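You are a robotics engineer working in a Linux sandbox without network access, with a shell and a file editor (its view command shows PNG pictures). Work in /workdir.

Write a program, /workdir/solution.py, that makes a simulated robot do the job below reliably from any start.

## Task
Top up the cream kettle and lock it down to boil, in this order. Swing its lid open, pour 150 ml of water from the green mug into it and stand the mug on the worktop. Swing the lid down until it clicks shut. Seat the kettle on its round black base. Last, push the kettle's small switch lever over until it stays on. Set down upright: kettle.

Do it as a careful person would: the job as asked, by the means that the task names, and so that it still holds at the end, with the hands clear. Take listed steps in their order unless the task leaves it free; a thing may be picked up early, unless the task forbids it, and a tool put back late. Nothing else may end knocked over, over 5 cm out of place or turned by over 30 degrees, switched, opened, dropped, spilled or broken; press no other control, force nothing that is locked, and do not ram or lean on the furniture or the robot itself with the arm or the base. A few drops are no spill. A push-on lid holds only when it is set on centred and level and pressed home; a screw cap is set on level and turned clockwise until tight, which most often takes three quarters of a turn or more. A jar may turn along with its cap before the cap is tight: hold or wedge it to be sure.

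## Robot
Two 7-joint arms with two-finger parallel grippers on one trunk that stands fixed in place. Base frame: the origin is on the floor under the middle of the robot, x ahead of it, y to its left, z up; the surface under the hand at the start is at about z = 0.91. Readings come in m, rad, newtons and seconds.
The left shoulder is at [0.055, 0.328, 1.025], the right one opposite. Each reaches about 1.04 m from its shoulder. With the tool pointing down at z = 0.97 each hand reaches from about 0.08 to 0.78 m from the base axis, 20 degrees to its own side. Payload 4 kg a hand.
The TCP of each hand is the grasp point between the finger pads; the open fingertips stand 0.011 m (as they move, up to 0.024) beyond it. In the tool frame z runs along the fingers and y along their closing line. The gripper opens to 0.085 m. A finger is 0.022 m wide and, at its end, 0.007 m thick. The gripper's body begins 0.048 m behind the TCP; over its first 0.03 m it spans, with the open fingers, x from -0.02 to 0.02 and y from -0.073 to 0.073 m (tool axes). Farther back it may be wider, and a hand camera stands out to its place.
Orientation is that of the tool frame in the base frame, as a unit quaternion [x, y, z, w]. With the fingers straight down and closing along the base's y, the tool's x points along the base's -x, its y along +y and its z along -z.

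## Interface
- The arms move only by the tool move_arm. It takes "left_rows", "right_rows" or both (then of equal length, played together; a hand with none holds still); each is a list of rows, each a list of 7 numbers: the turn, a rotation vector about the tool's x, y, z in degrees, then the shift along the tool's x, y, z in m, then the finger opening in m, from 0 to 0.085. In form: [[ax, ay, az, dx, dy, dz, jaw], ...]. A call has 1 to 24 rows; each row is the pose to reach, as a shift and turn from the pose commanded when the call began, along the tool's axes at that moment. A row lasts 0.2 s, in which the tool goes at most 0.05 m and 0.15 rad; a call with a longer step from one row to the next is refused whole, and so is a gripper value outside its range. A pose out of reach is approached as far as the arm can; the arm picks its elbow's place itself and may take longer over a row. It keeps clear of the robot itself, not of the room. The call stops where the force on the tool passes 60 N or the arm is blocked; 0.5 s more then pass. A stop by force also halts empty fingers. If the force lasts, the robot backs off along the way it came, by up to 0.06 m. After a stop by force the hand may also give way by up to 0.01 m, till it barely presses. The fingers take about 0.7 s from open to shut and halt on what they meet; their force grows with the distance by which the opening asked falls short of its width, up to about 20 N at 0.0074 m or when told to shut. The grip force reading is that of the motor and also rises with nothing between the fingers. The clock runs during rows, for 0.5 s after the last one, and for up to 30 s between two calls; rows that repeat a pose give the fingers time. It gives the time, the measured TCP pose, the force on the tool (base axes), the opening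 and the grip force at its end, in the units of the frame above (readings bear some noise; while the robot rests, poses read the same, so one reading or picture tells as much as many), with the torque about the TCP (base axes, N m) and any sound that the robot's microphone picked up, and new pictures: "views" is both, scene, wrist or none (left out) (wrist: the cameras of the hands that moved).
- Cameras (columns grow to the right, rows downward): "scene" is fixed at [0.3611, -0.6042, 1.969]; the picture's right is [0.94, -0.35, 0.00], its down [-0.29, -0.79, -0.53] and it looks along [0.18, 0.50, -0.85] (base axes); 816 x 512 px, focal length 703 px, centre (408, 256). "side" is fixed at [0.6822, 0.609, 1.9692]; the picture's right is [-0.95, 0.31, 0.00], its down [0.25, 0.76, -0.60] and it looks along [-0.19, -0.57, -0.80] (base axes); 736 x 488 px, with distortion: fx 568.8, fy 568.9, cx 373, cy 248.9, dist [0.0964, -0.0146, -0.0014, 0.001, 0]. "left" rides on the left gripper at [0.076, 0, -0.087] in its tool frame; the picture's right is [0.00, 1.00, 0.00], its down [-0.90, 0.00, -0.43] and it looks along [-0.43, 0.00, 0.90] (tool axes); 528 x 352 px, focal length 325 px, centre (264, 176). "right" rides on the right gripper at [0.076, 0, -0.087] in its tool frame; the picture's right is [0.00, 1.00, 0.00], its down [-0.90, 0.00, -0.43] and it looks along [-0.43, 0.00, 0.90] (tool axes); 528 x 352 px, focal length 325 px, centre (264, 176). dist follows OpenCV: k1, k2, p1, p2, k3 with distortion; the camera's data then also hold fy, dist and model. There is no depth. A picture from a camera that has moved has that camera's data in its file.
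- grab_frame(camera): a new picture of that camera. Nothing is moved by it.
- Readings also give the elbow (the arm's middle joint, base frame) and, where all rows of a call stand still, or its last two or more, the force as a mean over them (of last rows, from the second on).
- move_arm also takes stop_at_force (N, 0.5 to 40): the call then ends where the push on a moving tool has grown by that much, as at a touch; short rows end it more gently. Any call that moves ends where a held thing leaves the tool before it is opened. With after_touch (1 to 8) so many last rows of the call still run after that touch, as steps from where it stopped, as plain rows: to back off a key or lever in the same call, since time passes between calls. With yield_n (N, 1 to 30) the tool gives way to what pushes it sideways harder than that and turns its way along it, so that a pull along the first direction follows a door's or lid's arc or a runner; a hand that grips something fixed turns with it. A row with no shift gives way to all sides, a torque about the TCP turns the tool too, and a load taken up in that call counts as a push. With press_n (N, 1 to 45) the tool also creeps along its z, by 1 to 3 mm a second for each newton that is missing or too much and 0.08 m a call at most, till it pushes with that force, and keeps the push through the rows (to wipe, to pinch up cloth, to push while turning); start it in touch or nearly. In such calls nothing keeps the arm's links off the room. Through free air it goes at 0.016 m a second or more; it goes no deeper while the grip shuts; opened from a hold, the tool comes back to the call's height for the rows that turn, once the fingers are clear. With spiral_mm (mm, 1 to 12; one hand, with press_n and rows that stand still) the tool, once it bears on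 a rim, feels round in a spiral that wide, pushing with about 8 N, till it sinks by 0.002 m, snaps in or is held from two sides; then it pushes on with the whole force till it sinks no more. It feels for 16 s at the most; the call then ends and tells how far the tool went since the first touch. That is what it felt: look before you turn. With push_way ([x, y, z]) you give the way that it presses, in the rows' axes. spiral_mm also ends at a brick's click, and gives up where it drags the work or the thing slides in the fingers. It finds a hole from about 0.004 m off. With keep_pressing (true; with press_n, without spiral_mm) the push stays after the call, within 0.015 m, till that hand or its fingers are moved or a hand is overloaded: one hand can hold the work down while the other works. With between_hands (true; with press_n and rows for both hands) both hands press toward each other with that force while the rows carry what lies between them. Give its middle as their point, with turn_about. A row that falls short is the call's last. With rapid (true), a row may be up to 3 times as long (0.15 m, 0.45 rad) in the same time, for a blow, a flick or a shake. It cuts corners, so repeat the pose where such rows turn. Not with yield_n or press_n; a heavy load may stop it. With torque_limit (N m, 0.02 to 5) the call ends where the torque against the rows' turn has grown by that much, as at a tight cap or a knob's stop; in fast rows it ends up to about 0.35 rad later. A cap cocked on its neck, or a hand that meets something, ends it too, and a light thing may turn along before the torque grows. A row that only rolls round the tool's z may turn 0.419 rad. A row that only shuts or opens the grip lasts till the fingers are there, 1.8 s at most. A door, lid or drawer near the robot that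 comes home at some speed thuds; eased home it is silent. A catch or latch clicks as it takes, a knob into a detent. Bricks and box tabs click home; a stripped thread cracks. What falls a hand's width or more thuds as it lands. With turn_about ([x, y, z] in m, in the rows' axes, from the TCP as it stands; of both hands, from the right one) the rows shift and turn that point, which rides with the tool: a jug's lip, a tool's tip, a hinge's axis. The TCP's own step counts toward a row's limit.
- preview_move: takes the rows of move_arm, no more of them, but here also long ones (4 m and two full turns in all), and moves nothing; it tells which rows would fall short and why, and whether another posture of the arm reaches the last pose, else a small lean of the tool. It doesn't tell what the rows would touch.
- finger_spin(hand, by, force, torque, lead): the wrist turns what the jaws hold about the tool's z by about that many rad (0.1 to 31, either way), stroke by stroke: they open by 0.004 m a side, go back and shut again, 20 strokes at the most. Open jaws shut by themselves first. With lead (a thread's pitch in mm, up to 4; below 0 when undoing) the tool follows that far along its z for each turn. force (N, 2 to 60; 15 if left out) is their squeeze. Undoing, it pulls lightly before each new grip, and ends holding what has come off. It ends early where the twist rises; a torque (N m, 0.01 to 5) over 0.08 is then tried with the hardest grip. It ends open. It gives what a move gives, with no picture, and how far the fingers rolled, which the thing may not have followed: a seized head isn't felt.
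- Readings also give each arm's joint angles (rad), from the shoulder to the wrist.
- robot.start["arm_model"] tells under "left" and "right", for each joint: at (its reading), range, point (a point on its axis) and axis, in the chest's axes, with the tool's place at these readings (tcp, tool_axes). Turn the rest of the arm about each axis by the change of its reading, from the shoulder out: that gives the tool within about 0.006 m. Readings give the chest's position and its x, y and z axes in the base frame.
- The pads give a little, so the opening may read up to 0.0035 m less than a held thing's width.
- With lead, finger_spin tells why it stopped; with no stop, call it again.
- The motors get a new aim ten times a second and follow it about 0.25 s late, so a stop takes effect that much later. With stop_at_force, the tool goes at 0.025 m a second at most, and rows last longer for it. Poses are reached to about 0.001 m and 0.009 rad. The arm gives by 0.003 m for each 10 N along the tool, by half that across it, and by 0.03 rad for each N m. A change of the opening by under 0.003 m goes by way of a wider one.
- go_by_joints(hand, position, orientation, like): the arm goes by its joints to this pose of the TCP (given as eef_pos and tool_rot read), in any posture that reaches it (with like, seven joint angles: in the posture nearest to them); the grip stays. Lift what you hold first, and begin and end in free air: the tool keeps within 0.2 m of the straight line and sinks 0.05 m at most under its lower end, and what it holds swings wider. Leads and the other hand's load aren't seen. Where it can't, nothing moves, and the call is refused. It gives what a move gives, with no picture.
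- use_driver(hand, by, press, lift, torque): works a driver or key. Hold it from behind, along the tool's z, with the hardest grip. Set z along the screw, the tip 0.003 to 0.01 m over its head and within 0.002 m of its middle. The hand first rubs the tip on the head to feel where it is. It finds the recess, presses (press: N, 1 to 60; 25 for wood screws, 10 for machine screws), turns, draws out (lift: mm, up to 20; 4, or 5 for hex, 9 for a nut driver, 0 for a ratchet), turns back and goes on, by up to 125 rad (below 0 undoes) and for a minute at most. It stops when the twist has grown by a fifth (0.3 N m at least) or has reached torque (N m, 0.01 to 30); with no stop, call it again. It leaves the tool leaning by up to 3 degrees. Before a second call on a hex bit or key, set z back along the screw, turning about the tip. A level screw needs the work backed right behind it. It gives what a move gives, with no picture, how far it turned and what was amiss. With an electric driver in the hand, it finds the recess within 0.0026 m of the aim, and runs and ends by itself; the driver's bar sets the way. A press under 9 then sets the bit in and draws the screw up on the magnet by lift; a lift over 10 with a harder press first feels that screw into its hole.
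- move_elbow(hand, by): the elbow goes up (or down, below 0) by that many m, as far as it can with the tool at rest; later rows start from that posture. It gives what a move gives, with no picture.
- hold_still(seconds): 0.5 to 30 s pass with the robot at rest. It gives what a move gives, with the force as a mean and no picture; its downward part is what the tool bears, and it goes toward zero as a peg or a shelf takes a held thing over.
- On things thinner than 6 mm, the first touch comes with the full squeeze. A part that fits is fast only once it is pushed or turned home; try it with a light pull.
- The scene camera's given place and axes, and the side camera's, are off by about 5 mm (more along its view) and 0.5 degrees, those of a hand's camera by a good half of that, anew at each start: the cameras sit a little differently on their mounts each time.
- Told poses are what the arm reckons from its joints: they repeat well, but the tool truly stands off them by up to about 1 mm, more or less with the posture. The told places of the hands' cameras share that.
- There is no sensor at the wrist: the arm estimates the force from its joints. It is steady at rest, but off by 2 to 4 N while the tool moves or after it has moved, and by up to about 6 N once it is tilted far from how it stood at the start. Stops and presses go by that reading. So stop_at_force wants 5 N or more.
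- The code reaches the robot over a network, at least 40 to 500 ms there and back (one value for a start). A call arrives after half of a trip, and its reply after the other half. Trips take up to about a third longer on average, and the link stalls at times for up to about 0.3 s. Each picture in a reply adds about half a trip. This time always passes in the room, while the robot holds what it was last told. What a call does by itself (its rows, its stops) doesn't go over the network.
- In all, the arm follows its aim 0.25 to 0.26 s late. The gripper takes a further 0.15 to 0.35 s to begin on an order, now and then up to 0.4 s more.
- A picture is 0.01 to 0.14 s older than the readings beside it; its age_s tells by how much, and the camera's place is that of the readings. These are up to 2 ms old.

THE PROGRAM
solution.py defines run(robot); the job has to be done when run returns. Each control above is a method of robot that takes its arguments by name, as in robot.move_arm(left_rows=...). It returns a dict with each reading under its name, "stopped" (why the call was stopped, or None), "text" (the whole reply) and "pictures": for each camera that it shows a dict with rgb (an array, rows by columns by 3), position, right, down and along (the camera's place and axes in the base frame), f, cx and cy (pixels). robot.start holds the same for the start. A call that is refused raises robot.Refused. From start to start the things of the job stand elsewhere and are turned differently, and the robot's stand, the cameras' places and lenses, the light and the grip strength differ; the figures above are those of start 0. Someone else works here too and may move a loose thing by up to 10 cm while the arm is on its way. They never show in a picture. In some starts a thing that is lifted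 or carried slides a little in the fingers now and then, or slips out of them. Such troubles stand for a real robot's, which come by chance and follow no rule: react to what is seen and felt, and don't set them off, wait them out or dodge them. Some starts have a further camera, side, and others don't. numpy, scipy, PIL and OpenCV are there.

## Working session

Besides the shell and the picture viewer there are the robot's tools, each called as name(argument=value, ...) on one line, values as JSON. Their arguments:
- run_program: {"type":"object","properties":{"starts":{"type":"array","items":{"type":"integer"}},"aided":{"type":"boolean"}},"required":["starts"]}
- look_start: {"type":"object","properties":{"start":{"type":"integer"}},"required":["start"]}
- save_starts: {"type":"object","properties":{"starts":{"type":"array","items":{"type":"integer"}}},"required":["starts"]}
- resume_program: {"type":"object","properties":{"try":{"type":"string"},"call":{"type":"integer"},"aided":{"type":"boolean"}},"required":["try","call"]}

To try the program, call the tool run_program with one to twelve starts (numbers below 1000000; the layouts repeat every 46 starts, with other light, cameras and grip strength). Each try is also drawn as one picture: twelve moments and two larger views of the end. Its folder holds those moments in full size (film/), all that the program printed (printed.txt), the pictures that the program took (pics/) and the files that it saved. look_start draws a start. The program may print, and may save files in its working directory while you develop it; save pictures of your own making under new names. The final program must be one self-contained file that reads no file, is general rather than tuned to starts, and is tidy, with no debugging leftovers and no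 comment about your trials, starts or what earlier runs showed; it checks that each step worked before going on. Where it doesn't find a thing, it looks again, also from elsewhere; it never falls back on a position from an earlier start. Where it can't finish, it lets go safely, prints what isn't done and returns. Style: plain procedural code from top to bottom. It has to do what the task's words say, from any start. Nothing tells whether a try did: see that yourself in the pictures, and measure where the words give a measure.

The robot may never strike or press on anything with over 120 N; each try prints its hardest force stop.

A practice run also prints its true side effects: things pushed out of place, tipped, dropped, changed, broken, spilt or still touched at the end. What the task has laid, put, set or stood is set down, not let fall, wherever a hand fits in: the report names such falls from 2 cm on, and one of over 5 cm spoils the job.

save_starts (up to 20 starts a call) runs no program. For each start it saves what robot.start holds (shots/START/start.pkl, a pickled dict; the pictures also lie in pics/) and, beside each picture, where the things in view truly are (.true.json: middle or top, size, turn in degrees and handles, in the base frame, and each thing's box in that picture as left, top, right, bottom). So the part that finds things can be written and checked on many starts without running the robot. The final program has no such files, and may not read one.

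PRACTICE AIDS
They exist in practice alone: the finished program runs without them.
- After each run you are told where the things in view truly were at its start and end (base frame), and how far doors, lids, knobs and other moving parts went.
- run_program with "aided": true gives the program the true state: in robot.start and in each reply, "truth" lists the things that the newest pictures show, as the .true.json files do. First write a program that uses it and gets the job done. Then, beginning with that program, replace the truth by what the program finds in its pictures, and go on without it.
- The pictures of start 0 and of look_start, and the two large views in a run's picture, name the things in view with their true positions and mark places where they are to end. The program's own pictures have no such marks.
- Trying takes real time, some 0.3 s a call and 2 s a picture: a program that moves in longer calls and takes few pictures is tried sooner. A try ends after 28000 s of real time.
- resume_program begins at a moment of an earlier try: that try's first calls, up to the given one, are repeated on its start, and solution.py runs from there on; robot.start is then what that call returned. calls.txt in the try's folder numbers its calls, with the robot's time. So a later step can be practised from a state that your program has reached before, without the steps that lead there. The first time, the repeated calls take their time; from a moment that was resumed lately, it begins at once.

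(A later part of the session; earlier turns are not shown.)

```bash
cd /workdir; cat dev/src/10_head.py dev/src/20_geom.py dev/src/30_arm.py
```

```text
"""Top up the kettle from the green mug, shut it, seat it on its base and switch it on."""

import collections
import contextlib
import functools
import heapq
import itertools
from types import SimpleNamespace

import cv2
import numpy as np
from scipy import ndimage
from scipy.spatial.transform import Rotation

HANDS = ("left", "right")
AHEAD, LEFT, UP = np.eye(3)
WORKTOP_Z = 0.91
TRIES = 8
JAW_OPEN = 0.085
SHOULDER_TORQUE = 34.8
CAMERA_AT = np.array([0.076, 0.0, -0.087])
CAMERA_ALONG = np.array([-0.4306, 0.0, 0.9025])

# Kettle frame: origin under the middle of the body, x toward the handle, z up.
KNOB = np.array([-0.0128, 0.0, 0.2225])
KNOB_WIDTH = HANDLE_WIDTH = 0.0236
HINGE = np.array([0.0616, 0.0, 0.199])
LID_OPEN = np.radians(82)
LID_OVERRUN = np.radians(2)
KETTLE_RIM_Z = 0.196
KETTLE_HANDLE = np.array([[0.060, 0, 0.179], [0.100, 0, 0.180], [0.121, 0, 0.160],
                          [0.127, 0, 0.065], [0.105, 0, 0.043], [0.076, 0, 0.036]])
LEVER_BEARING = np.radians(-60)
LEVER_PIVOT = np.array([0.072, 0.0, 0.022])
LEVER_PADDLE = np.array([0.116, 0.0, 0.026])
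LEVER_ON = np.radians(14)
KETTLE_MASS = 1.5
HOOK_ROLL = np.radians(11)
HOOK_RISE = 0.014

# Mug frame: origin under the middle of the body, x toward the handle, z up.
MUG_RADIUS = 0.039
MUG_HEIGHT = 0.095
MUG_BORE = 0.035
MUG_FLOOR_Z = 0.006
MUG_MASS = 0.46
MUG_LIFT = 0.226
POUR_PITCH = np.radians(22)
POUR_LEAD = np.radians(4)
WANTED_ML = 150
SPARE_ML = 7

BASE_RADIUS = 0.0895
BASE_RIM_Z = 0.023
BASE_SEAT_Z = 0.017
CARRY_HEIGHT = 0.031

# Kitchen frame: origin at the worktop's front left corner, x toward the wall.
SINK = np.array([[0.092, -0.782, 0], [0.597, -0.782, 0], [0.597, -1.312, 0], [0.092, -1.312, 0]])

# Poses (x, y, yaw) that suit the arms' reach.
HANDY_KETTLE = (0.54, -0.09, np.radians(-98))
HANDY_MUG = (0.53, 0.18, np.radians(40))
TURNING_PLACE = (0.5, -0.27, 0.0)


class Setback(Exception):
    """A step did not work out this time."""


def changed(record, **fields):
    return SimpleNamespace(**{**vars(record), **fields})
# ---------------------------------------------------------------- geometry
# A pose is a 4 x 4 matrix; the helpers also take stacks of them.

def unit(v):
    v = np.asarray(v, float)
    return v / np.maximum(np.linalg.norm(v, axis=-1, keepdims=True), 1e-12)


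def wrap(angle):
    return (angle + np.pi) % (2 * np.pi) - np.pi


def heading(angle):
    return np.stack([np.cos(angle), np.sin(angle), np.zeros_like(angle, float)], -1)


def bearing(v):
    return np.arctan2(v[..., 1], v[..., 0])


def degrees_range(first, last, step):
    return np.radians(np.arange(first, last + 1, step))


def yaw_of(pose):
    return bearing(axis(pose, 0))


def place(pose):
    return pose[..., :3, 3]


def axis(pose, index):
    return pose[..., :3, index]


def make_pose(at=(0, 0, 0), turn=(0, 0, 0)):
    pose = np.eye(4)
    pose[:3, :3] = cv2.Rodrigues(np.array(turn, float))[0]
    pose[:3, 3] = at
    return pose


def turn_about(point, turn):
    return make_pose(point, turn) @ make_pose(-np.asarray(point, float))


def pose_along(at, z, x):
    """The pose at a point whose z axis is given and whose x axis is as near to x as can be."""
    z = unit(z)
    x = unit(x - z * np.dot(x, z))
    pose = np.eye(4)
    pose[:3] = np.column_stack([x, np.cross(z, x), z, at])
    return pose


def tool_pose(at, course, pitch, roll=0.0):
    """The tool pointing along a course and pitched down; without roll its camera is on top."""
    level = np.array([[0, 0, 1, 0], [0, -1, 0, 0], [1, 0, 0, 0], [0, 0, 0, 1]])
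    return make_pose(at, UP * course) @ make_pose(turn=LEFT * pitch) @ level @ make_pose(turn=UP * roll)


def standing(x, y, yaw=0.0, height=0.0):
    return make_pose([x, y, WORKTOP_Z + height], UP * yaw)


def raised(pose, height):
    return make_pose(UP * height) @ pose


def backed(pose, distance):
    return pose @ make_pose(-UP * distance)


def apply(pose, points):
    points = np.asarray(points, float)
    shift = place(pose) if points.ndim == 1 else place(pose)[..., None, :]
    return points @ np.swapaxes(pose[..., :3, :3], -1, -2) + shift


def turn_between(a, b):
    """Rotation vector, in base axes, from pose a to pose b."""
    return Rotation.from_matrix(b[..., :3, :3] @ np.swapaxes(a[..., :3, :3], -1, -2)).as_rotvec()


def gap_between(a, b):
    return np.linalg.norm(place(b) - place(a), axis=-1), np.linalg.norm(turn_between(a, b), axis=-1)


def in_steps(poses, step, turn):
    """Poses along the straight legs between the given ones, without the first."""
    out = []
    for a, b in zip(poses[:-1], poses[1:]):
        distance, angle = gap_between(a, b)
        count = max(1, int(np.ceil(max(np.max(distance) / step, np.max(angle) / turn))))
        whole_turn = turn_between(a, b)
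        for share in np.arange(1, count + 1) / count:
            pose = a + (b - a) * share
            pose[..., :3, :3] = Rotation.from_rotvec(whole_turn * share).as_matrix() @ a[..., :3, :3]
            out.append(pose)
    return out
# ---------------------------------------------------------------- arm kinematics

def read_arm(start, hand):
    model = start["arm_model"][hand]
    chest = np.eye(4)
    chest[:3] = np.column_stack([*start["chest axes"], start["chest position"]])
    points = apply(chest, model["point"] + [model["tcp"]])
    axes = unit(np.array(model["axis"]) @ chest[:3, :3].T)
    tool = chest @ pose_along(model["tcp"], model["tool_axes"][2], model["tool_axes"][0])
    low, high = np.array(model["range"]).T
    low[3] = max(low[3], 0.25)
    return SimpleNamespace(at=np.array(model["at"]), low=low, high=high, foot=points[0], axes=axes,
                           links=np.diff(points, axis=0), tool=tool[:3, :3],
                           shoulder=np.array([*points[0, :2], points[1, 2]]),
                           skews=np.array([np.cross(np.eye(3), a) for a in axes]))


def forward(arm, joints):
    """Tool poses, joint points and joint axes for rows of joint angles."""
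    angles = np.atleast_2d(joints) - arm.at
    count = len(angles)
    sines, cosines = np.sin(angles)[..., None, None], np.cos(angles)[..., None, None]
    turns = np.eye(3) + sines * arm.skews + (1 - cosines) * (arm.skews @ arm.skews)
    points, axes = np.empty((2, count, 7, 3))
    rotation, point = np.eye(3), arm.foot
    for i in range(7):
        points[:, i], axes[:, i] = point, rotation @ arm.axes[i]
        rotation = rotation @ turns[:, i]
        point = point + rotation @ arm.links[i]
    tools = np.tile(np.eye(4), (count, 1, 1))
    tools[:, :3, :3], tools[:, :3, 3] = rotation @ arm.tool, point
    return tools, points, axes


def follow(arm, joints, targets, rounds=2):
    """The nearest joint angles that reach the targets, and by how much they fall short."""
    bending = [1, 3, 5]
    for done in range(rounds + 1):
        tools, points, axes = forward(arm, joints)
        twist = np.cross(tools[:, :3, :3], targets[..., :3, :3], axis=-2).sum(-1) / 2
        miss = np.concatenate([place(targets) - place(tools), 0.3 * twist], 1)
        if done == rounds:
            return joints, np.linalg.norm(miss, axis=1)
        rates = np.concatenate([np.cross(axes, place(tools)[:, None] - points), 0.3 * axes], 2)
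        change = (rates @ np.linalg.solve(np.swapaxes(rates, 1, 2) @ rates + 1e-4 * np.eye(6), miss[..., None]))[..., 0]
        joints = joints + change / np.maximum(1, np.abs(change).max(1, keepdims=True) / 0.4)
        joints[:, bending] = np.clip(joints[:, bending], arm.low[bending], arm.high[bending])


def postures(arm, targets, swivels):
    """Joint angles for the targets, with the elbow swung out of its highest place by the swivels."""
    (tool,), (points,), (axes,) = forward(arm, np.zeros(7))
    upper, fore, palm = np.linalg.norm(np.diff([points[1], points[3], points[5], place(tool)], axis=0), axis=1)
    rest = pose_along(UP, UP, np.cross(axes[3], UP))[:3, :3]
    signs = np.sign(axes @ (UP + axes[3]))
    span = place(targets) - palm * axis(targets, 2) - arm.shoulder
    length = np.clip(np.linalg.norm(span, axis=1), upper - fore + 0.01, upper + fore - 0.002)
    along = unit(span)
    across = unit(np.cross(UP, along))
    hinge = across * np.cos(swivels)[:, None] + np.cross(along, across) * np.sin(swivels)[:, None]
    rise = np.arccos((upper ** 2 + length ** 2 - fore ** 2) / (2 * upper * length))
    bend = np.arccos((length ** 2 - upper ** 2 - fore ** 2) / (2 * upper * fore))
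    bone = Rotation.from_rotvec(-hinge * rise[:, None]).apply(along)
    upper_arm = np.stack([np.cross(hinge, bone), hinge, bone], -1)
    forearm = upper_arm @ Rotation.from_rotvec(LEFT * bend[:, None]).as_matrix()
    wrist = np.swapaxes(forearm, 1, 2) @ targets[:, :3, :3] @ tool[:3, :3].T @ rest
    return signs * np.column_stack([*ball_joint(rest.T @ upper_arm), bend, *ball_joint(wrist)])


def ball_joint(m):
    """The angles about z, y and z that make up the rotations."""
    return np.arctan2(m[:, 1, 2], m[:, 0, 2]), np.arccos(m[:, 2, 2].clip(-1, 1)), np.arctan2(m[:, 2, 1], -m[:, 2, 0])


def twins(tracks):
    """The four joint tracks (shoulder or wrist turned over) that give the arm the same shapes."""
    out = []
    for shoulder, wrist in itertools.product((0, 1), repeat=2):
        twin = tracks * [1, 1 - 2 * shoulder, 1, 1, 1, 1 - 2 * wrist, 1]
        twin = twin + np.pi * np.array([shoulder, 0, shoulder, 0, wrist, 0, wrist])
        out.append(twin + wrap(twin[0]) - twin[0])
    return np.array(out)


def shoulder_strain(arm, loads, grip, mass):
    """The share of the shoulder's torque that it takes to hold a thing at each of the poses."""
    tools, points, axes = forward(arm, postures(arm, loads @ grip, np.zeros(len(loads))))
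    levers = np.stack([points[:, 3], points[:, 5], place(tools), place(np.array(loads))], -1) - points[:, 1, :, None]
    moments = np.cross(levers @ [1.98, 1.96, 1.08, mass], 9.81 * UP)
    return np.abs((moments * axes[:, 1]).sum(1)) / SHOULDER_TORQUE


# ---------------------------------------------------------------- clearance
# The arms and their loads are sets of balls (x, y, z, radius); the room is a list of solids.

def block(pose, low, high):
    low, high = np.array(low), np.array(high)
    return "block", pose @ make_pose((low + high) / 2), (high - low) / 2


def drum(pose, foot_radius, top_radius, height):
    return "drum", pose, (foot_radius, top_radius, height)


def rod(a, b, radius):
    return "rod", make_pose(a), (np.subtract(b, a), radius)


def distance_to(solid, points):
    kind, pose, size = solid
    local = (points - place(pose)) @ pose[:3, :3]
    if kind == "rod":
        span, radius = size
        share = np.clip(local @ span / (span @ span), 0, 1)
        return np.linalg.norm(local - share[..., None] * span, axis=-1) - radius
    if kind == "block":
        outside = np.moveaxis(np.abs(local) - size, -1, 0)
    else:
        foot_radius, top_radius, height = size
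        radius = np.interp(local[..., 2], [0, height], [foot_radius, top_radius])
        outside = np.array([np.hypot(local[..., 0], local[..., 1]) - radius,
                            np.abs(local[..., 2] - height / 2) - height / 2])
    return np.sqrt((np.maximum(outside, 0) ** 2).sum(0)) + np.minimum(outside.max(0), 0)


def room_for(solids, centres, radii):
    """Least distance, up to 0.1 m, between the solids and each row of balls."""
    least = np.full(len(centres), 0.1)
    low, high = centres.min(0), centres.max(0)
    reach = np.linalg.norm(high - low, axis=1) / 2 + radii + 0.1
    for solid in solids:
        near = distance_to(solid, (low + high) / 2) < reach
        if near.any():
            least = np.minimum(least, (distance_to(solid, centres[:, near]) - radii[near]).min(1))
    return least


def fingertip(jaw):
    """How far the fingertips stand beyond the TCP."""
    return 0.024 - 0.013 * (jaw / JAW_OPEN) ** 2.5


def finger_balls(jaw):
    tip, half = fingertip(jaw), jaw / 2
    one = np.array([[0, half + 0.004, tip - 0.008, 0.011], [0, half + 0.008, tip - 0.028, 0.013],
                    [0, half + 0.016, tip - 0.050, 0.017]])
    return np.vstack([one, one * [1, -1, 1, 1]])


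def palm_balls(jaw):
    paired = np.array([[0, 0.040 + 0.18 * jaw, -0.066, 0.020], [0, 0.018, -0.070, 0.024], [0.056, 0.026, -0.150, 0.027]])
    single = [[0.083, 0, -0.100, 0.023], [0.053, 0, -0.115, 0.015], [-0.038, 0, -0.102, 0.028]]
    trunk = [[0, 0, -depth, 0.042] for depth in (0.115, 0.15, 0.19, 0.23, 0.27)]
    return np.vstack([paired, paired * [1, -1, 1, 1], single, trunk])


def link_balls(points, axes):
    shoulder, elbow, wrist = points[:, 1], points[:, 3], points[:, 5]
    centres = [shoulder + (elbow - shoulder) * share for share in (0.55, 0.7, 0.85)]
    centres += [elbow + side * 0.03 * axes[:, 3] for side in (-1, 1)]
    centres += [elbow + (wrist - elbow) * share for share in (0.2, 0.4, 0.6, 0.8)]
    centres += [wrist + side * 0.028 * axes[:, 5] for side in (-1, 1)]
    return np.stack(centres, 1), np.array([0.058] * 5 + [0.052] * 4 + [0.043] * 2)


def kitchen_solids(corner):
    """Wall, microwave, tap and plug, from the worktop's front left corner."""
    return [block(corner, (0.62, -2, -1), (1.2, 2, 2)), block(corner, (0.09, 0.08, -0.1), (0.62, 0.7, 0.215)),
            block(corner, (0.33, -1.14, 0), (0.62, -1.01, 0.37)),
            block(corner, (0.595, -0.316, 0.15), (0.62, -0.284, 0.19))]


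def lid_pose(kettle, lid):
    return kettle @ turn_about(HINGE, LEFT * lid)


def lid_solids(kettle, lid):
    top = lid_pose(kettle, lid)
    return [drum(top @ make_pose([0.003, 0, KETTLE_RIM_Z]), 0.06, 0.04, 0.014),
            rod(*apply(top, [KNOB - 0.012 * UP, KNOB - 0.004 * UP]), 0.012)]


def kettle_solids(kettle, lid):
    handle = apply(kettle, KETTLE_HANDLE[[0, 1, 2, 3, 5]])
    spout = apply(kettle, [[-0.045, 0, 0.17], [-0.068, 0, 0.186]])
    return [drum(kettle, 0.079, 0.063, KETTLE_RIM_Z), rod(*spout, 0.014), *lid_solids(kettle, lid),
            block(kettle @ make_pose(turn=UP * LEVER_BEARING), (0.07, -0.014, 0.016), (0.127, 0.014, 0.028)),
            *[rod(a, b, 0.012) for a, b in zip(handle[:-1], handle[1:])]]


def mug_solids(mug):
    return [drum(mug, MUG_RADIUS, MUG_RADIUS, MUG_HEIGHT), block(mug, (0.03, -0.007, 0.02), (0.076, 0.007, 0.083))]


def kettle_balls():
    foot = 0.056 * heading(degrees_range(0, 330, 30)) + 0.021 * UP
    handle = np.linspace(KETTLE_HANDLE[2], KETTLE_HANDLE[3], 5)
    tips = [0.113 * heading(LEVER_BEARING) + 0.022 * UP, [-0.067, 0, 0.186]]
    centres = np.vstack([foot, handle, tips, 0.08 * UP, 0.15 * UP])
    return np.column_stack([centres, [0.024] * 12 + [0.016] * 7 + [0.074, 0.071]])


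def mug_balls():
    ring = 0.026 * heading(degrees_range(0, 300, 60))
    centres = np.vstack([ring + 0.012 * UP, ring + 0.083 * UP, [[0, 0, 0.048], [0.055, 0, 0.04], [0.055, 0, 0.065]]])
    return np.column_stack([centres, [0.016] * 12 + [0.041, 0.022, 0.022]])


def robot_solids(bot, hand):
    """The parts of the robot that this hand's arm has to keep away from."""
    other = other_hand(hand)
    (tool,), (points,), _ = forward(bot.arm[other], bot.joints[other])
    solids = [rod(arm.shoulder - 0.4 * UP, arm.shoulder - 0.01 * UP, 0.065) for arm in bot.arm.values()]
    solids += [rod((-0.08, 0, 0.7), (-0.08, 0, 1.5), 0.04), rod((-0.03, -0.04, 1.54), (-0.03, 0.04, 1.54), 0.1),
               block(np.eye(4), (-0.2, -0.45, 0), (0.16, 0.45, 0.75)),
               rod(points[1], points[3], 0.07), rod(points[3], points[5], 0.065),
               rod(points[5], apply(tool, [0, 0, -0.03]), 0.055),
               block(tool, (-0.056, -0.075, -0.17), (0.1, 0.075, -0.04))]
    return solids


def other_hand(hand):
    return HANDS[hand == "left"]


def things_solids(bot, *without):
    """All that stands above the worktop, but for the things named."""
    makers = {"kitchen": kitchen_solids, "mug": mug_solids, "kettle": lambda pose: kettle_solids(pose, bot.lid),
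              "base": lambda pose: [drum(pose, BASE_RADIUS, BASE_RADIUS, BASE_RIM_Z)],
              "mill": lambda pose: [drum(pose, 0.032, 0.026, 0.182)]}
    return [solid for name, pose in bot.things.items() if name not in without for solid in makers[name](pose)]


def ground_solid(bot):
    """The kitchen units; until they are found, all that lies below the kettle's height."""
    if "kitchen" in bot.things:
        return block(bot.things["kitchen"], (0, -2, -1), (0.7, 0.8, 0))
    return block(standing(0.25, 0), (0, -2, -1), (1, 2, 0.23))


def surroundings(bot, hand, *without):
    return robot_solids(bot, hand) + things_solids(bot, *without) + [ground_solid(bot)]


def arm_room(arm, joints, solids, tool_balls, link_solids=()):
    """Clearance of the whole arm from the solids, and of its links alone from the link solids."""
    tools, points, axes = forward(arm, joints)
    return np.minimum(room_for(solids, apply(tools, tool_balls[:, :3]), tool_balls[:, 3]),
                      room_for([*solids, *link_solids], *link_balls(points, axes)) - 0.015)


def hand_balls(jaw):
    return np.vstack([finger_balls(jaw), palm_balls(jaw)])


# ---------------------------------------------------------------- judging paths

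def rate(bot, hand, plans, solids, jaw, link_solids=()):
    """The plans whose paths of tool poses the arm can follow, each with its cost and its first joint angles."""
    plans = [plan for plan in plans if np.isfinite(plan.cost)]
    if not plans:
        return plans
    arm, balls = bot.arm[hand], hand_balls(jaw)
    swivels = np.radians([0, -30, 30, -60, 60])
    legs = np.swapaxes(np.repeat([plan.path for plan in plans], len(swivels), 0), 0, 1)
    joints = postures(arm, legs[0], np.tile(swivels, len(plans)))
    steps = [legs[0], *in_steps(legs, 0.05, 0.25)]
    tracks = np.zeros((len(steps), len(joints), 7))
    room = np.full(len(joints), 0.1)
    alive = np.arange(len(joints))
    for i, targets in enumerate(steps):
        joints, miss = follow(arm, joints, targets[alive], 2 if i else 3)
        tracks[i, alive] = joints
        room[alive] = np.minimum(room[alive], arm_room(arm, joints, solids, balls, link_solids))
        good = (miss < 0.002) & (room[alive] > 0.008)
        joints, alive = joints[good], alive[good]
        if not len(alive):
            return []
    tracks = twins(tracks[:, alive])
    slack = np.minimum(tracks - arm.low, arm.high - tracks).min(1) / [2.5, 1, 2.5, 1, 2.5, 1, 2.5]
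    costs = (2 * np.exp(-slack / 0.15).sum(-1) + 3 * np.exp(-room[alive] / 0.02)
             + 0.1 * np.abs(np.diff(tracks, axis=1)).max(-1).sum(1)
             + 0.15 * np.abs(tracks[:, 0] - bot.joints[hand]).max(-1))
    costs[slack.min(-1) < 0.04] = np.inf
    rated = {}
    for column in np.argsort(-costs.min(0)):
        twin, number = costs[:, column].argmin(), alive[column] // len(swivels)
        if np.isfinite(costs[twin, column]):
            rated[number] = changed(plans[number], hand=hand, jaw=jaw, joints=tracks[twin, 0, column],
                                    cost=plans[number].cost + costs[twin, column])
    return list(rated.values())


def joint_route(bot, hand, goal, margin):
    """The shortest chain of joint angles to the goal that keeps a margin from all things, or None."""
    arm, start, balls = bot.arm[hand], bot.joints[hand], hand_balls(bot.jaw[hand])
    own, others = robot_solids(bot, hand), things_solids(bot) + [ground_solid(bot)]

    def room(joints):
        return np.minimum(arm_room(arm, joints, own, balls) + 0.025, arm_room(arm, joints, others, balls))

    def clear(joints):
        away = np.abs(joints[:, None] - [start, goal]).max(-1)
        return room(joints) > np.minimum(margin, (ends - 0.004 + 0.06 * away).min(1))

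    ends = room(np.array([start, goal]))
    line = np.linspace(start, goal, 6)
    tools = forward(arm, line)[0]
    shifts = itertools.product((0, -0.1), (0, -0.1, 0.1), (0, 0.06, 0.14, 0.25), (0, 0.08))
    targets = np.vstack([make_pose(shift) @ backed(tools, back) for *shift, back in shifts])
    stops = follow(arm, np.tile(line, (len(targets) // len(line), 1)), targets, 5)[0]
    stops = np.vstack([stops, stops + np.random.default_rng(0).normal(0, 0.3, stops.shape)])
    stops = stops[clear(stops) & (stops > arm.low + 0.1).all(1) & (stops < arm.high - 0.1).all(1)]
    stops = np.vstack([start, goal, stops])
    to_goal = np.abs(stops - goal).max(1) + 0.25 * (np.arange(len(stops)) != 1)
    queue, reached, checks = [(0, 0, [0])], set(), 0
    while queue and checks < 1500:
        _, length, way = heapq.heappop(queue)
        if way[-1] in reached:
            continue
        checks += 1
        a, b = stops[way[-2:][0]], stops[way[-1]]
        if not clear(np.linspace(a, b, int(np.abs(b - a).max() / 0.04) + 2)).all():
            continue
        if way[-1] == 1:
            return list(stops[way[1:]])
        reached.add(way[-1])
        lengths = length + 0.25 + np.abs(stops - b).max(1) + 0.1 * np.linalg.norm(stops - b, axis=1)
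        for stop in set(range(len(stops))) - reached:
            heapq.heappush(queue, (lengths[stop] + to_goal[stop], lengths[stop], way + [stop]))
    return None
```

```bash
cd /workdir; cat dev/src/40_move.py dev/src/70_job.py
```

```text
# ---------------------------------------------------------------- moving

def note(bot, reply):
    """Keep the readings of a reply."""
    for hand in HANDS:
        bot.joints[hand] = np.array(reply[hand + "_joint angles"])
        bot.tool[hand] = make_pose(reply[hand + "_eef_pos"], Rotation.from_quat(reply[hand + "_tool_rot"]).as_rotvec())
        bot.width[hand] = reply[hand + "_gripper_width"]
        bot.force[hand] = np.array(reply.get(hand + "_mean force", reply[hand + "_ft_force"]))
    bot.clicks += "click" in str(reply.get("heard", ""))
    return reply


def play(bot, hand, poses, jaw=None, **options):
    """Send one row for each pose; gives the reason if the hand did not get to the last one."""
    if jaw is not None:
        bot.jaw[hand] = jaw
    for first in range(0, len(poses), 24):
        chunk = np.array(poses[first:first + 24])
        moves = np.linalg.inv(bot.aim[hand]) @ chunk
        rows = np.column_stack([Rotation.from_matrix(moves[:, :3, :3]).as_rotvec(degrees=True), place(moves),
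                                np.full(len(moves), bot.jaw[hand])])
        reply = note(bot, bot.robot.move_arm(**{hand + "_rows": rows.tolist()}, **options))
        if reply["stopped"] or "out of reach" in reply["text"]:
            bot.aim[hand] = bot.tool[hand]
            return reply["stopped"] or "out of reach"
        bot.aim[hand] = chunk[-1]
    return None


def glide(bot, hand, poses, jaw=None, speed=0.15, spin=0.6):
    """Move the tool in straight legs through the poses, at the speed (m/s) and spin (rad/s)."""
    reason = play(bot, hand, in_steps([bot.aim[hand], *poses], 0.2 * speed, 0.2 * spin), jaw)
    if reason:
        raise Setback(f"the {hand} hand was stopped: {reason}")


def feel(bot, hand, poses, force, speed=0.025):
    """Move slowly through the poses; tells whether a push of that force ended the move."""
    return bool(play(bot, hand, in_steps([bot.aim[hand], *poses], 0.2 * speed, 0.04), stop_at_force=force))


def set_jaw(bot, hand, jaw):
    play(bot, hand, [bot.aim[hand]], jaw)


def pause(bot, seconds):
    note(bot, bot.robot.hold_still(seconds=seconds))


def swing(bot, hand, goal):
    """Go straight to the joint angles, in parts that keep the tool near a line; tells whether the arm got there."""
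    start = bot.joints[hand]
    tools = forward(bot.arm[hand], np.linspace(start, goal, 15))[0]
    ends = place(tools[[0, -1]])
    short = np.abs(goal - start).max() < 0.3
    if short or (distance_to(rod(ends[0], ends[1] + 1e-6, 0), place(tools)).max() < 0.14
                 and place(tools)[:, 2].min() > ends[:, 2].min() - 0.03):
        try:
            reply = note(bot, bot.robot.go_by_joints(
                hand=hand, position=ends[1].tolist(), like=goal.tolist(),
                orientation=Rotation.from_matrix(tools[-1, :3, :3]).as_quat().tolist()))
        except bot.robot.Refused:
            if short:
                return False
        else:
            bot.aim[hand] = bot.tool[hand] if reply["stopped"] else tools[-1]
            if reply["stopped"]:
                raise Setback(f"the {hand} arm was stopped: {reply['stopped']}")
            return np.abs(goal - bot.joints[hand]).max() < 0.3
    return swing(bot, hand, (start + goal) / 2) and swing(bot, hand, goal)


def travel(bot, hand, goal):
    """Bring the empty arm to the joint angles through free air."""
    for margin in (0.04, 0.03, 0.025):
        route = joint_route(bot, hand, goal, margin)
        if route and all(swing(bot, hand, stop) for stop in route):
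            return
        play(bot, hand, in_steps([bot.aim[hand], raised(bot.aim[hand], 0.04)], 0.02, 1))
    raise Setback(f"the {hand} arm found no free way")


def rest(bot, hand):
    if np.abs(bot.joints[hand] - bot.rest[hand]).max() > 0.3:
        travel(bot, hand, bot.rest[hand])


def looking_at(target, course, pitch, distance, roll=0.0):
    """The tool pose whose camera looks at the target along a course, pitched down, from a distance."""
    pose = tool_pose(target, course, pitch - np.cos(roll) * np.arccos(CAMERA_ALONG[2]), roll)
    return pose @ make_pose(-CAMERA_AT - distance * CAMERA_ALONG)


def resting_joints(bot, hand):
    """A posture out of the other arm's way, from which the hand's camera sees the worktop before the robot."""
    side = 1 if hand == "right" else -1
    plans = [new_plan([looking_at([0.6, -0.06 * side, WORKTOP_Z], np.radians(course) * side, np.radians(pitch), 0.72)],
                      abs(course - 60) / 20 + abs(pitch - 48) / 10) for course in (50, 60) for pitch in (48, 54)]
    return cheapest(rate(bot, hand, plans, surroundings(bot, hand), JAW_OPEN)).joints


def wake(robot):
    """The program's state: what the robot reads, what it was told, and what it has found."""
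    bot = SimpleNamespace(robot=robot, arm={hand: read_arm(robot.start, hand) for hand in HANDS}, joints={}, tool={},
                          width={}, force={}, clicks=0, things={}, seen_close=set(), lid=0.0, lever=0.0,
                          poured=0.0, plan=None, cameras=list(robot.start["pictures"]), mounts={})
    note(bot, robot.start)
    bot.aim = dict(bot.tool)
    bot.jaw = {hand: min(JAW_OPEN, bot.width[hand]) for hand in HANDS}
    bot.rest = {hand: resting_joints(bot, hand) for hand in HANDS}
    return bot
# ---------------------------------------------------------------- taking hold and letting go

def begin(bot, plan, name):
    """Bring a plan's hand to the first pose of its path."""
    if not np.isfinite(plan.cost):
        raise Setback(f"neither hand can get at the {name}")
    rest(bot, other_hand(plan.hand))
    set_jaw(bot, plan.hand, plan.jaw)
    travel(bot, plan.hand, plan.joints)


def inspect(bot, name):
    """Look at a thing from near by, unless it has not moved since that was last done."""
    if name not in bot.seen_close:
        plan = best_plan(bot, plan_view, place(bot.things[name]), 0.32 if name == "base" else 0.48)
        begin(bot, plan, name)
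        look(bot, plan.hand, name)


def reach(bot, plan, name):
    """Bring the hand to a plan's grip, looking on the way; gives the path, moved along with the thing."""
    planned = bot.things[name]
    begin(bot, plan, name)
    for stop in (1, 2):
        look(bot, plan.hand, name)
        distance, angle = gap_between(planned, bot.things[name])
        if distance > 0.025 or angle > 0.25:
            raise Setback(f"the {name} is not where it was")
        path = bot.things[name] @ np.linalg.inv(planned) @ plan.path
        bot.plan = plan
        if feel(bot, plan.hand, [path[stop]], 12):
            raise Setback(f"the hand met something on its way to the {name}")
    return path


def check_hold(bot, part, width):
    if abs(bot.width[bot.plan.hand] - width) > 0.005:
        raise Setback(f"the {part} is not between the fingers")


def pinch(bot, part, width):
    set_jaw(bot, bot.plan.hand, 0)
    check_hold(bot, part, width)


def let_go(bot):
    """Free the fingers of the hand that is at work, and draw it back."""
    plan, bot.plan = bot.plan, None
    if plan:
        set_jaw(bot, plan.hand, plan.jaw)
        glide(bot, plan.hand, way_in(bot.aim[plan.hand], 0.06)[1::-1], speed=0.08)


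def stand_back(bot):
    let_go(bot)
    for hand in HANDS:
        rest(bot, hand)


# ---------------------------------------------------------------- the mug

def take_mug(bot, plan):
    """Grip the mug where it stands; gives the grip as it turned out, and the water in the mug."""
    reach(bot, plan, "mug")
    pinch(bot, "mug", 2 * MUG_RADIUS)
    grip, water = gauge(bot, plan.hand, plan.grip)
    bot.things["mug"] = standing(*place(bot.tool[plan.hand] @ np.linalg.inv(grip))[:2], yaw_of(bot.things["mug"]))
    return grip, water


def carry_mug(bot, poses, grip):
    """Move the mug gently through the poses."""
    hand = bot.plan.hand
    steps = in_steps([bot.aim[hand] @ np.linalg.inv(grip), *poses], 0.001, 0.006)
    shares = np.linspace(0, 1, len(steps) // 12 + 4)[1:]
    eased = (len(steps) - 1) * np.sin(shares * np.pi / 2) ** 2
    glide(bot, hand, [steps[round(number)] @ grip for number in eased], speed=0.24, spin=0.72)
    check_hold(bot, "mug", 2 * MUG_RADIUS)


def stand_mug(bot, spot, grip):
    """Lower the mug until it stands at the spot, however it now sits in the fingers."""
    hand = bot.plan.hand
    carry_mug(bot, [raised(spot, 0.015)], grip)
    with contextlib.suppress(Setback):
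        grip, _ = gauge(bot, hand, grip)
    if not feel(bot, hand, [raised(spot, 0.004) @ grip], 8):
        feel(bot, hand, [raised(spot, -0.003) @ grip], 6, speed=0.006)
    bot.things["mug"] = spot


def shift_mug(bot, plan):
    grip, _ = take_mug(bot, plan)
    spot = bot.things["mug"]
    try:
        carry_mug(bot, [raised(spot, plan.lift)], grip)
        carry_mug(bot, [raised(plan.goal, plan.lift)], grip)
        spot = plan.goal
    finally:
        check_hold(bot, "mug", 2 * MUG_RADIUS)
        stand_mug(bot, spot, grip)


def tilt_that_keeps(water):
    """The tilt at which so many millilitres stay in the mug."""
    return np.radians(np.interp(water, [0, 11, 36, 65, 94, 125, 181, 200, 320], [88, 80, 74, 69, 64, 59, 50, 46, 15]))


def tip_mug(bot, grip, water, keep):
    """Tip the mug over the kettle in one even pour, till it keeps about so much of its water, and right it."""
    plan = bot.plan
    brim, last = tilt_that_keeps(water), tilt_that_keeps(keep) + POUR_LEAD
    steady = min(brim + 0.14, last)
    rows = np.cumsum([0, 2, brim / 0.08, 5, (last - steady) / 0.032 + 0.1, 3, (last - 0.3) / 0.135, 3, 2])
    tilts = np.interp(np.arange(1, rows[-1] + 1), rows, [0, 0.06, brim - 0.175, steady, last, last, 0.3, 0.05, 0])
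    poses = [pouring_pose(bot.things["kettle"], plan.direction, plan.lip, tilt) @ grip for tilt in tilts]
    for part in np.split(poses, [int(rows[2])]):
        if play(bot, plan.hand, part):
            raise Setback("the pouring was stopped")


def pour(bot):
    plan = best_plan(bot, plan_pour)
    if plan.cost > 5.5 and rearrange(bot, move_before_filling(bot)):
        return
    inspect(bot, "kettle")
    grip, water = take_mug(bot, plan)
    spot, keep = bot.things["mug"], water + bot.poured - WANTED_ML
    way = [raised(spot, MUG_LIFT), pouring_pose(bot.things["kettle"], plan.direction, plan.lip, 0)]
    try:
        carry_mug(bot, way[:1], grip)
        watch(bot, "kettle")
        carry_mug(bot, way[1:], grip)
        for _ in range(4):
            pause(bot, 1.5)
            grip, water = gauge(bot, plan.hand, grip)
            bot.poured = WANTED_ML + keep - water
            if bot.poured > WANTED_ML - SPARE_ML:
                break
            carry_mug(bot, way[1:], grip)
            tip_mug(bot, grip, water, keep)
    finally:
        check_hold(bot, "mug", 2 * MUG_RADIUS)
        carry_mug(bot, way[:1], grip)
        stand_mug(bot, spot, grip)


# ---------------------------------------------------------------- the kettle

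def slide_kettle(bot, plan):
    path = reach(bot, plan, "kettle")
    pinch(bot, "kettle", HANDLE_WIDTH)
    bot.seen_close.discard("kettle")
    drift = np.linspace(place(path[2]) - place(plan.path[2]), 0 * UP, len(path) - 4)
    way = np.array(path[2:-2])
    way[:, :3, 3] = place(np.array(plan.path[2:-2])) + drift
    glide(bot, plan.hand, way[1:], speed=0.05, spin=0.4)
    bot.things["kettle"] = plan.goal


def rearrange(bot, move):
    """Make the move, if there is one; tells whether there was."""
    if move:
        (slide_kettle if move.thing == "kettle" else shift_mug)(bot, move)
    return bool(move)


def swing_lid(bot, angle):
    plan = best_plan(bot, plan_lid, bot.lid, angle)
    path = reach(bot, plan, "kettle")
    pinch(bot, "lid's knob", KNOB_WIDTH)
    glide(bot, plan.hand, path[3:-3], speed=0.05, spin=0.5)
    feel(bot, plan.hand, [path[-3]], 12, speed=0.01)
    check_hold(bot, "lid's knob", KNOB_WIDTH)
    if angle > 0:
        bot.clicks = 0
    let_go(bot)
    look(bot, plan.hand, "kettle")


def open_lid(bot):
    if not rearrange(bot, move_before_filling(bot)):
        swing_lid(bot, LID_OPEN + LID_OVERRUN)


def shut_lid(bot):
    """Swing the lid down; one that is down without having clicked is raised again first."""
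    swing_lid(bot, -LID_OVERRUN if bot.lid else LID_OPEN + LID_OVERRUN)


def hooking_poses(kettle, side):
    """The tool's poses from the slack fingers in the handle to those that just bear the kettle."""
    return [kettle @ hook_grip(side, roll) for roll in np.linspace(0, HOOK_ROLL, 5)]


def seat_kettle(bot):
    if rearrange(bot, move_before_carrying(bot)):
        return
    inspect(bot, "base")
    plan = best_plan(bot, plan_carry, lever_costs(bot))
    path = reach(bot, plan, "kettle")
    hand, spot, way = plan.hand, bot.things["kettle"], [path[3], *plan.path[4:6]]
    set_jaw(bot, hand, JAW_OPEN)
    unladen = bot.force[hand][2]
    try:
        glide(bot, hand, [*hooking_poses(spot, plan.side), way[0]], speed=0.025, spin=0.15)
        if unladen - bot.force[hand][2] < 6:
            raise Setback("the kettle does not hang on the fingers")
        watch(bot, "base")
        glide(bot, hand, way[1:], speed=0.07, spin=0.3)
        spot = seat_pose(bot, plan.yaw)
    finally:
        lowering = hooking_poses(spot, plan.side)[::-1]
        glide(bot, hand, [raised(lowering[0], place(bot.aim[hand])[2] - place(lowering[0])[2])], speed=0.07, spin=0.3)
        glide(bot, hand, lowering, speed=0.015, spin=0.15)
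        bot.things["kettle"] = spot
    let_go(bot)
    look(bot, hand, "kettle")


def switch_on(bot):
    plan = best_plan(bot, plan_press)
    path = reach(bot, plan, "kettle")
    feel(bot, plan.hand, [raised(path[3], -0.016)], 12, speed=0.01)
    glide(bot, plan.hand, path[2::-1], speed=0.06)
    bot.plan = None
    look(bot, plan.hand, "kettle")


# ---------------------------------------------------------------- the job

def steps_left(bot):
    """The parts of the job that are not done, in their order."""
    filled = bot.poured > WANTED_ML - SPARE_ML
    seated = {"kettle", "base"} <= bot.seen_close and off_seat(bot, bot.things["kettle"]) < 0.006
    steps = [("open the lid", open_lid, filled or bot.lid),
             ("pour the water", pour, filled),
             ("shut the lid", shut_lid, filled and not bot.lid and bot.clicks),
             ("seat the kettle", seat_kettle, seated),
             ("switch it on", switch_on, bot.lever)]
    return [(words, step) for words, step, done in steps if not done]


def run(robot):
    bot = wake(robot)
    tries = collections.Counter()
    while True:
        words, step = "look at the worktop", None
        try:
            stand_back(bot)
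            survey(bot)
            if not steps_left(bot):
                print(f"Done, with {bot.poured:.0f} ml poured.")
                return
            words, step = steps_left(bot)[0]
            if tries[words] < TRIES:
                step(bot)
        except (Setback, robot.Refused) as trouble:
            print(f"Could not {words}: {trouble}")
        tries[words] += 1
        if tries[words] > TRIES:
            print("Not done:", ", ".join(words for words, _ in steps_left(bot)))
            return
```

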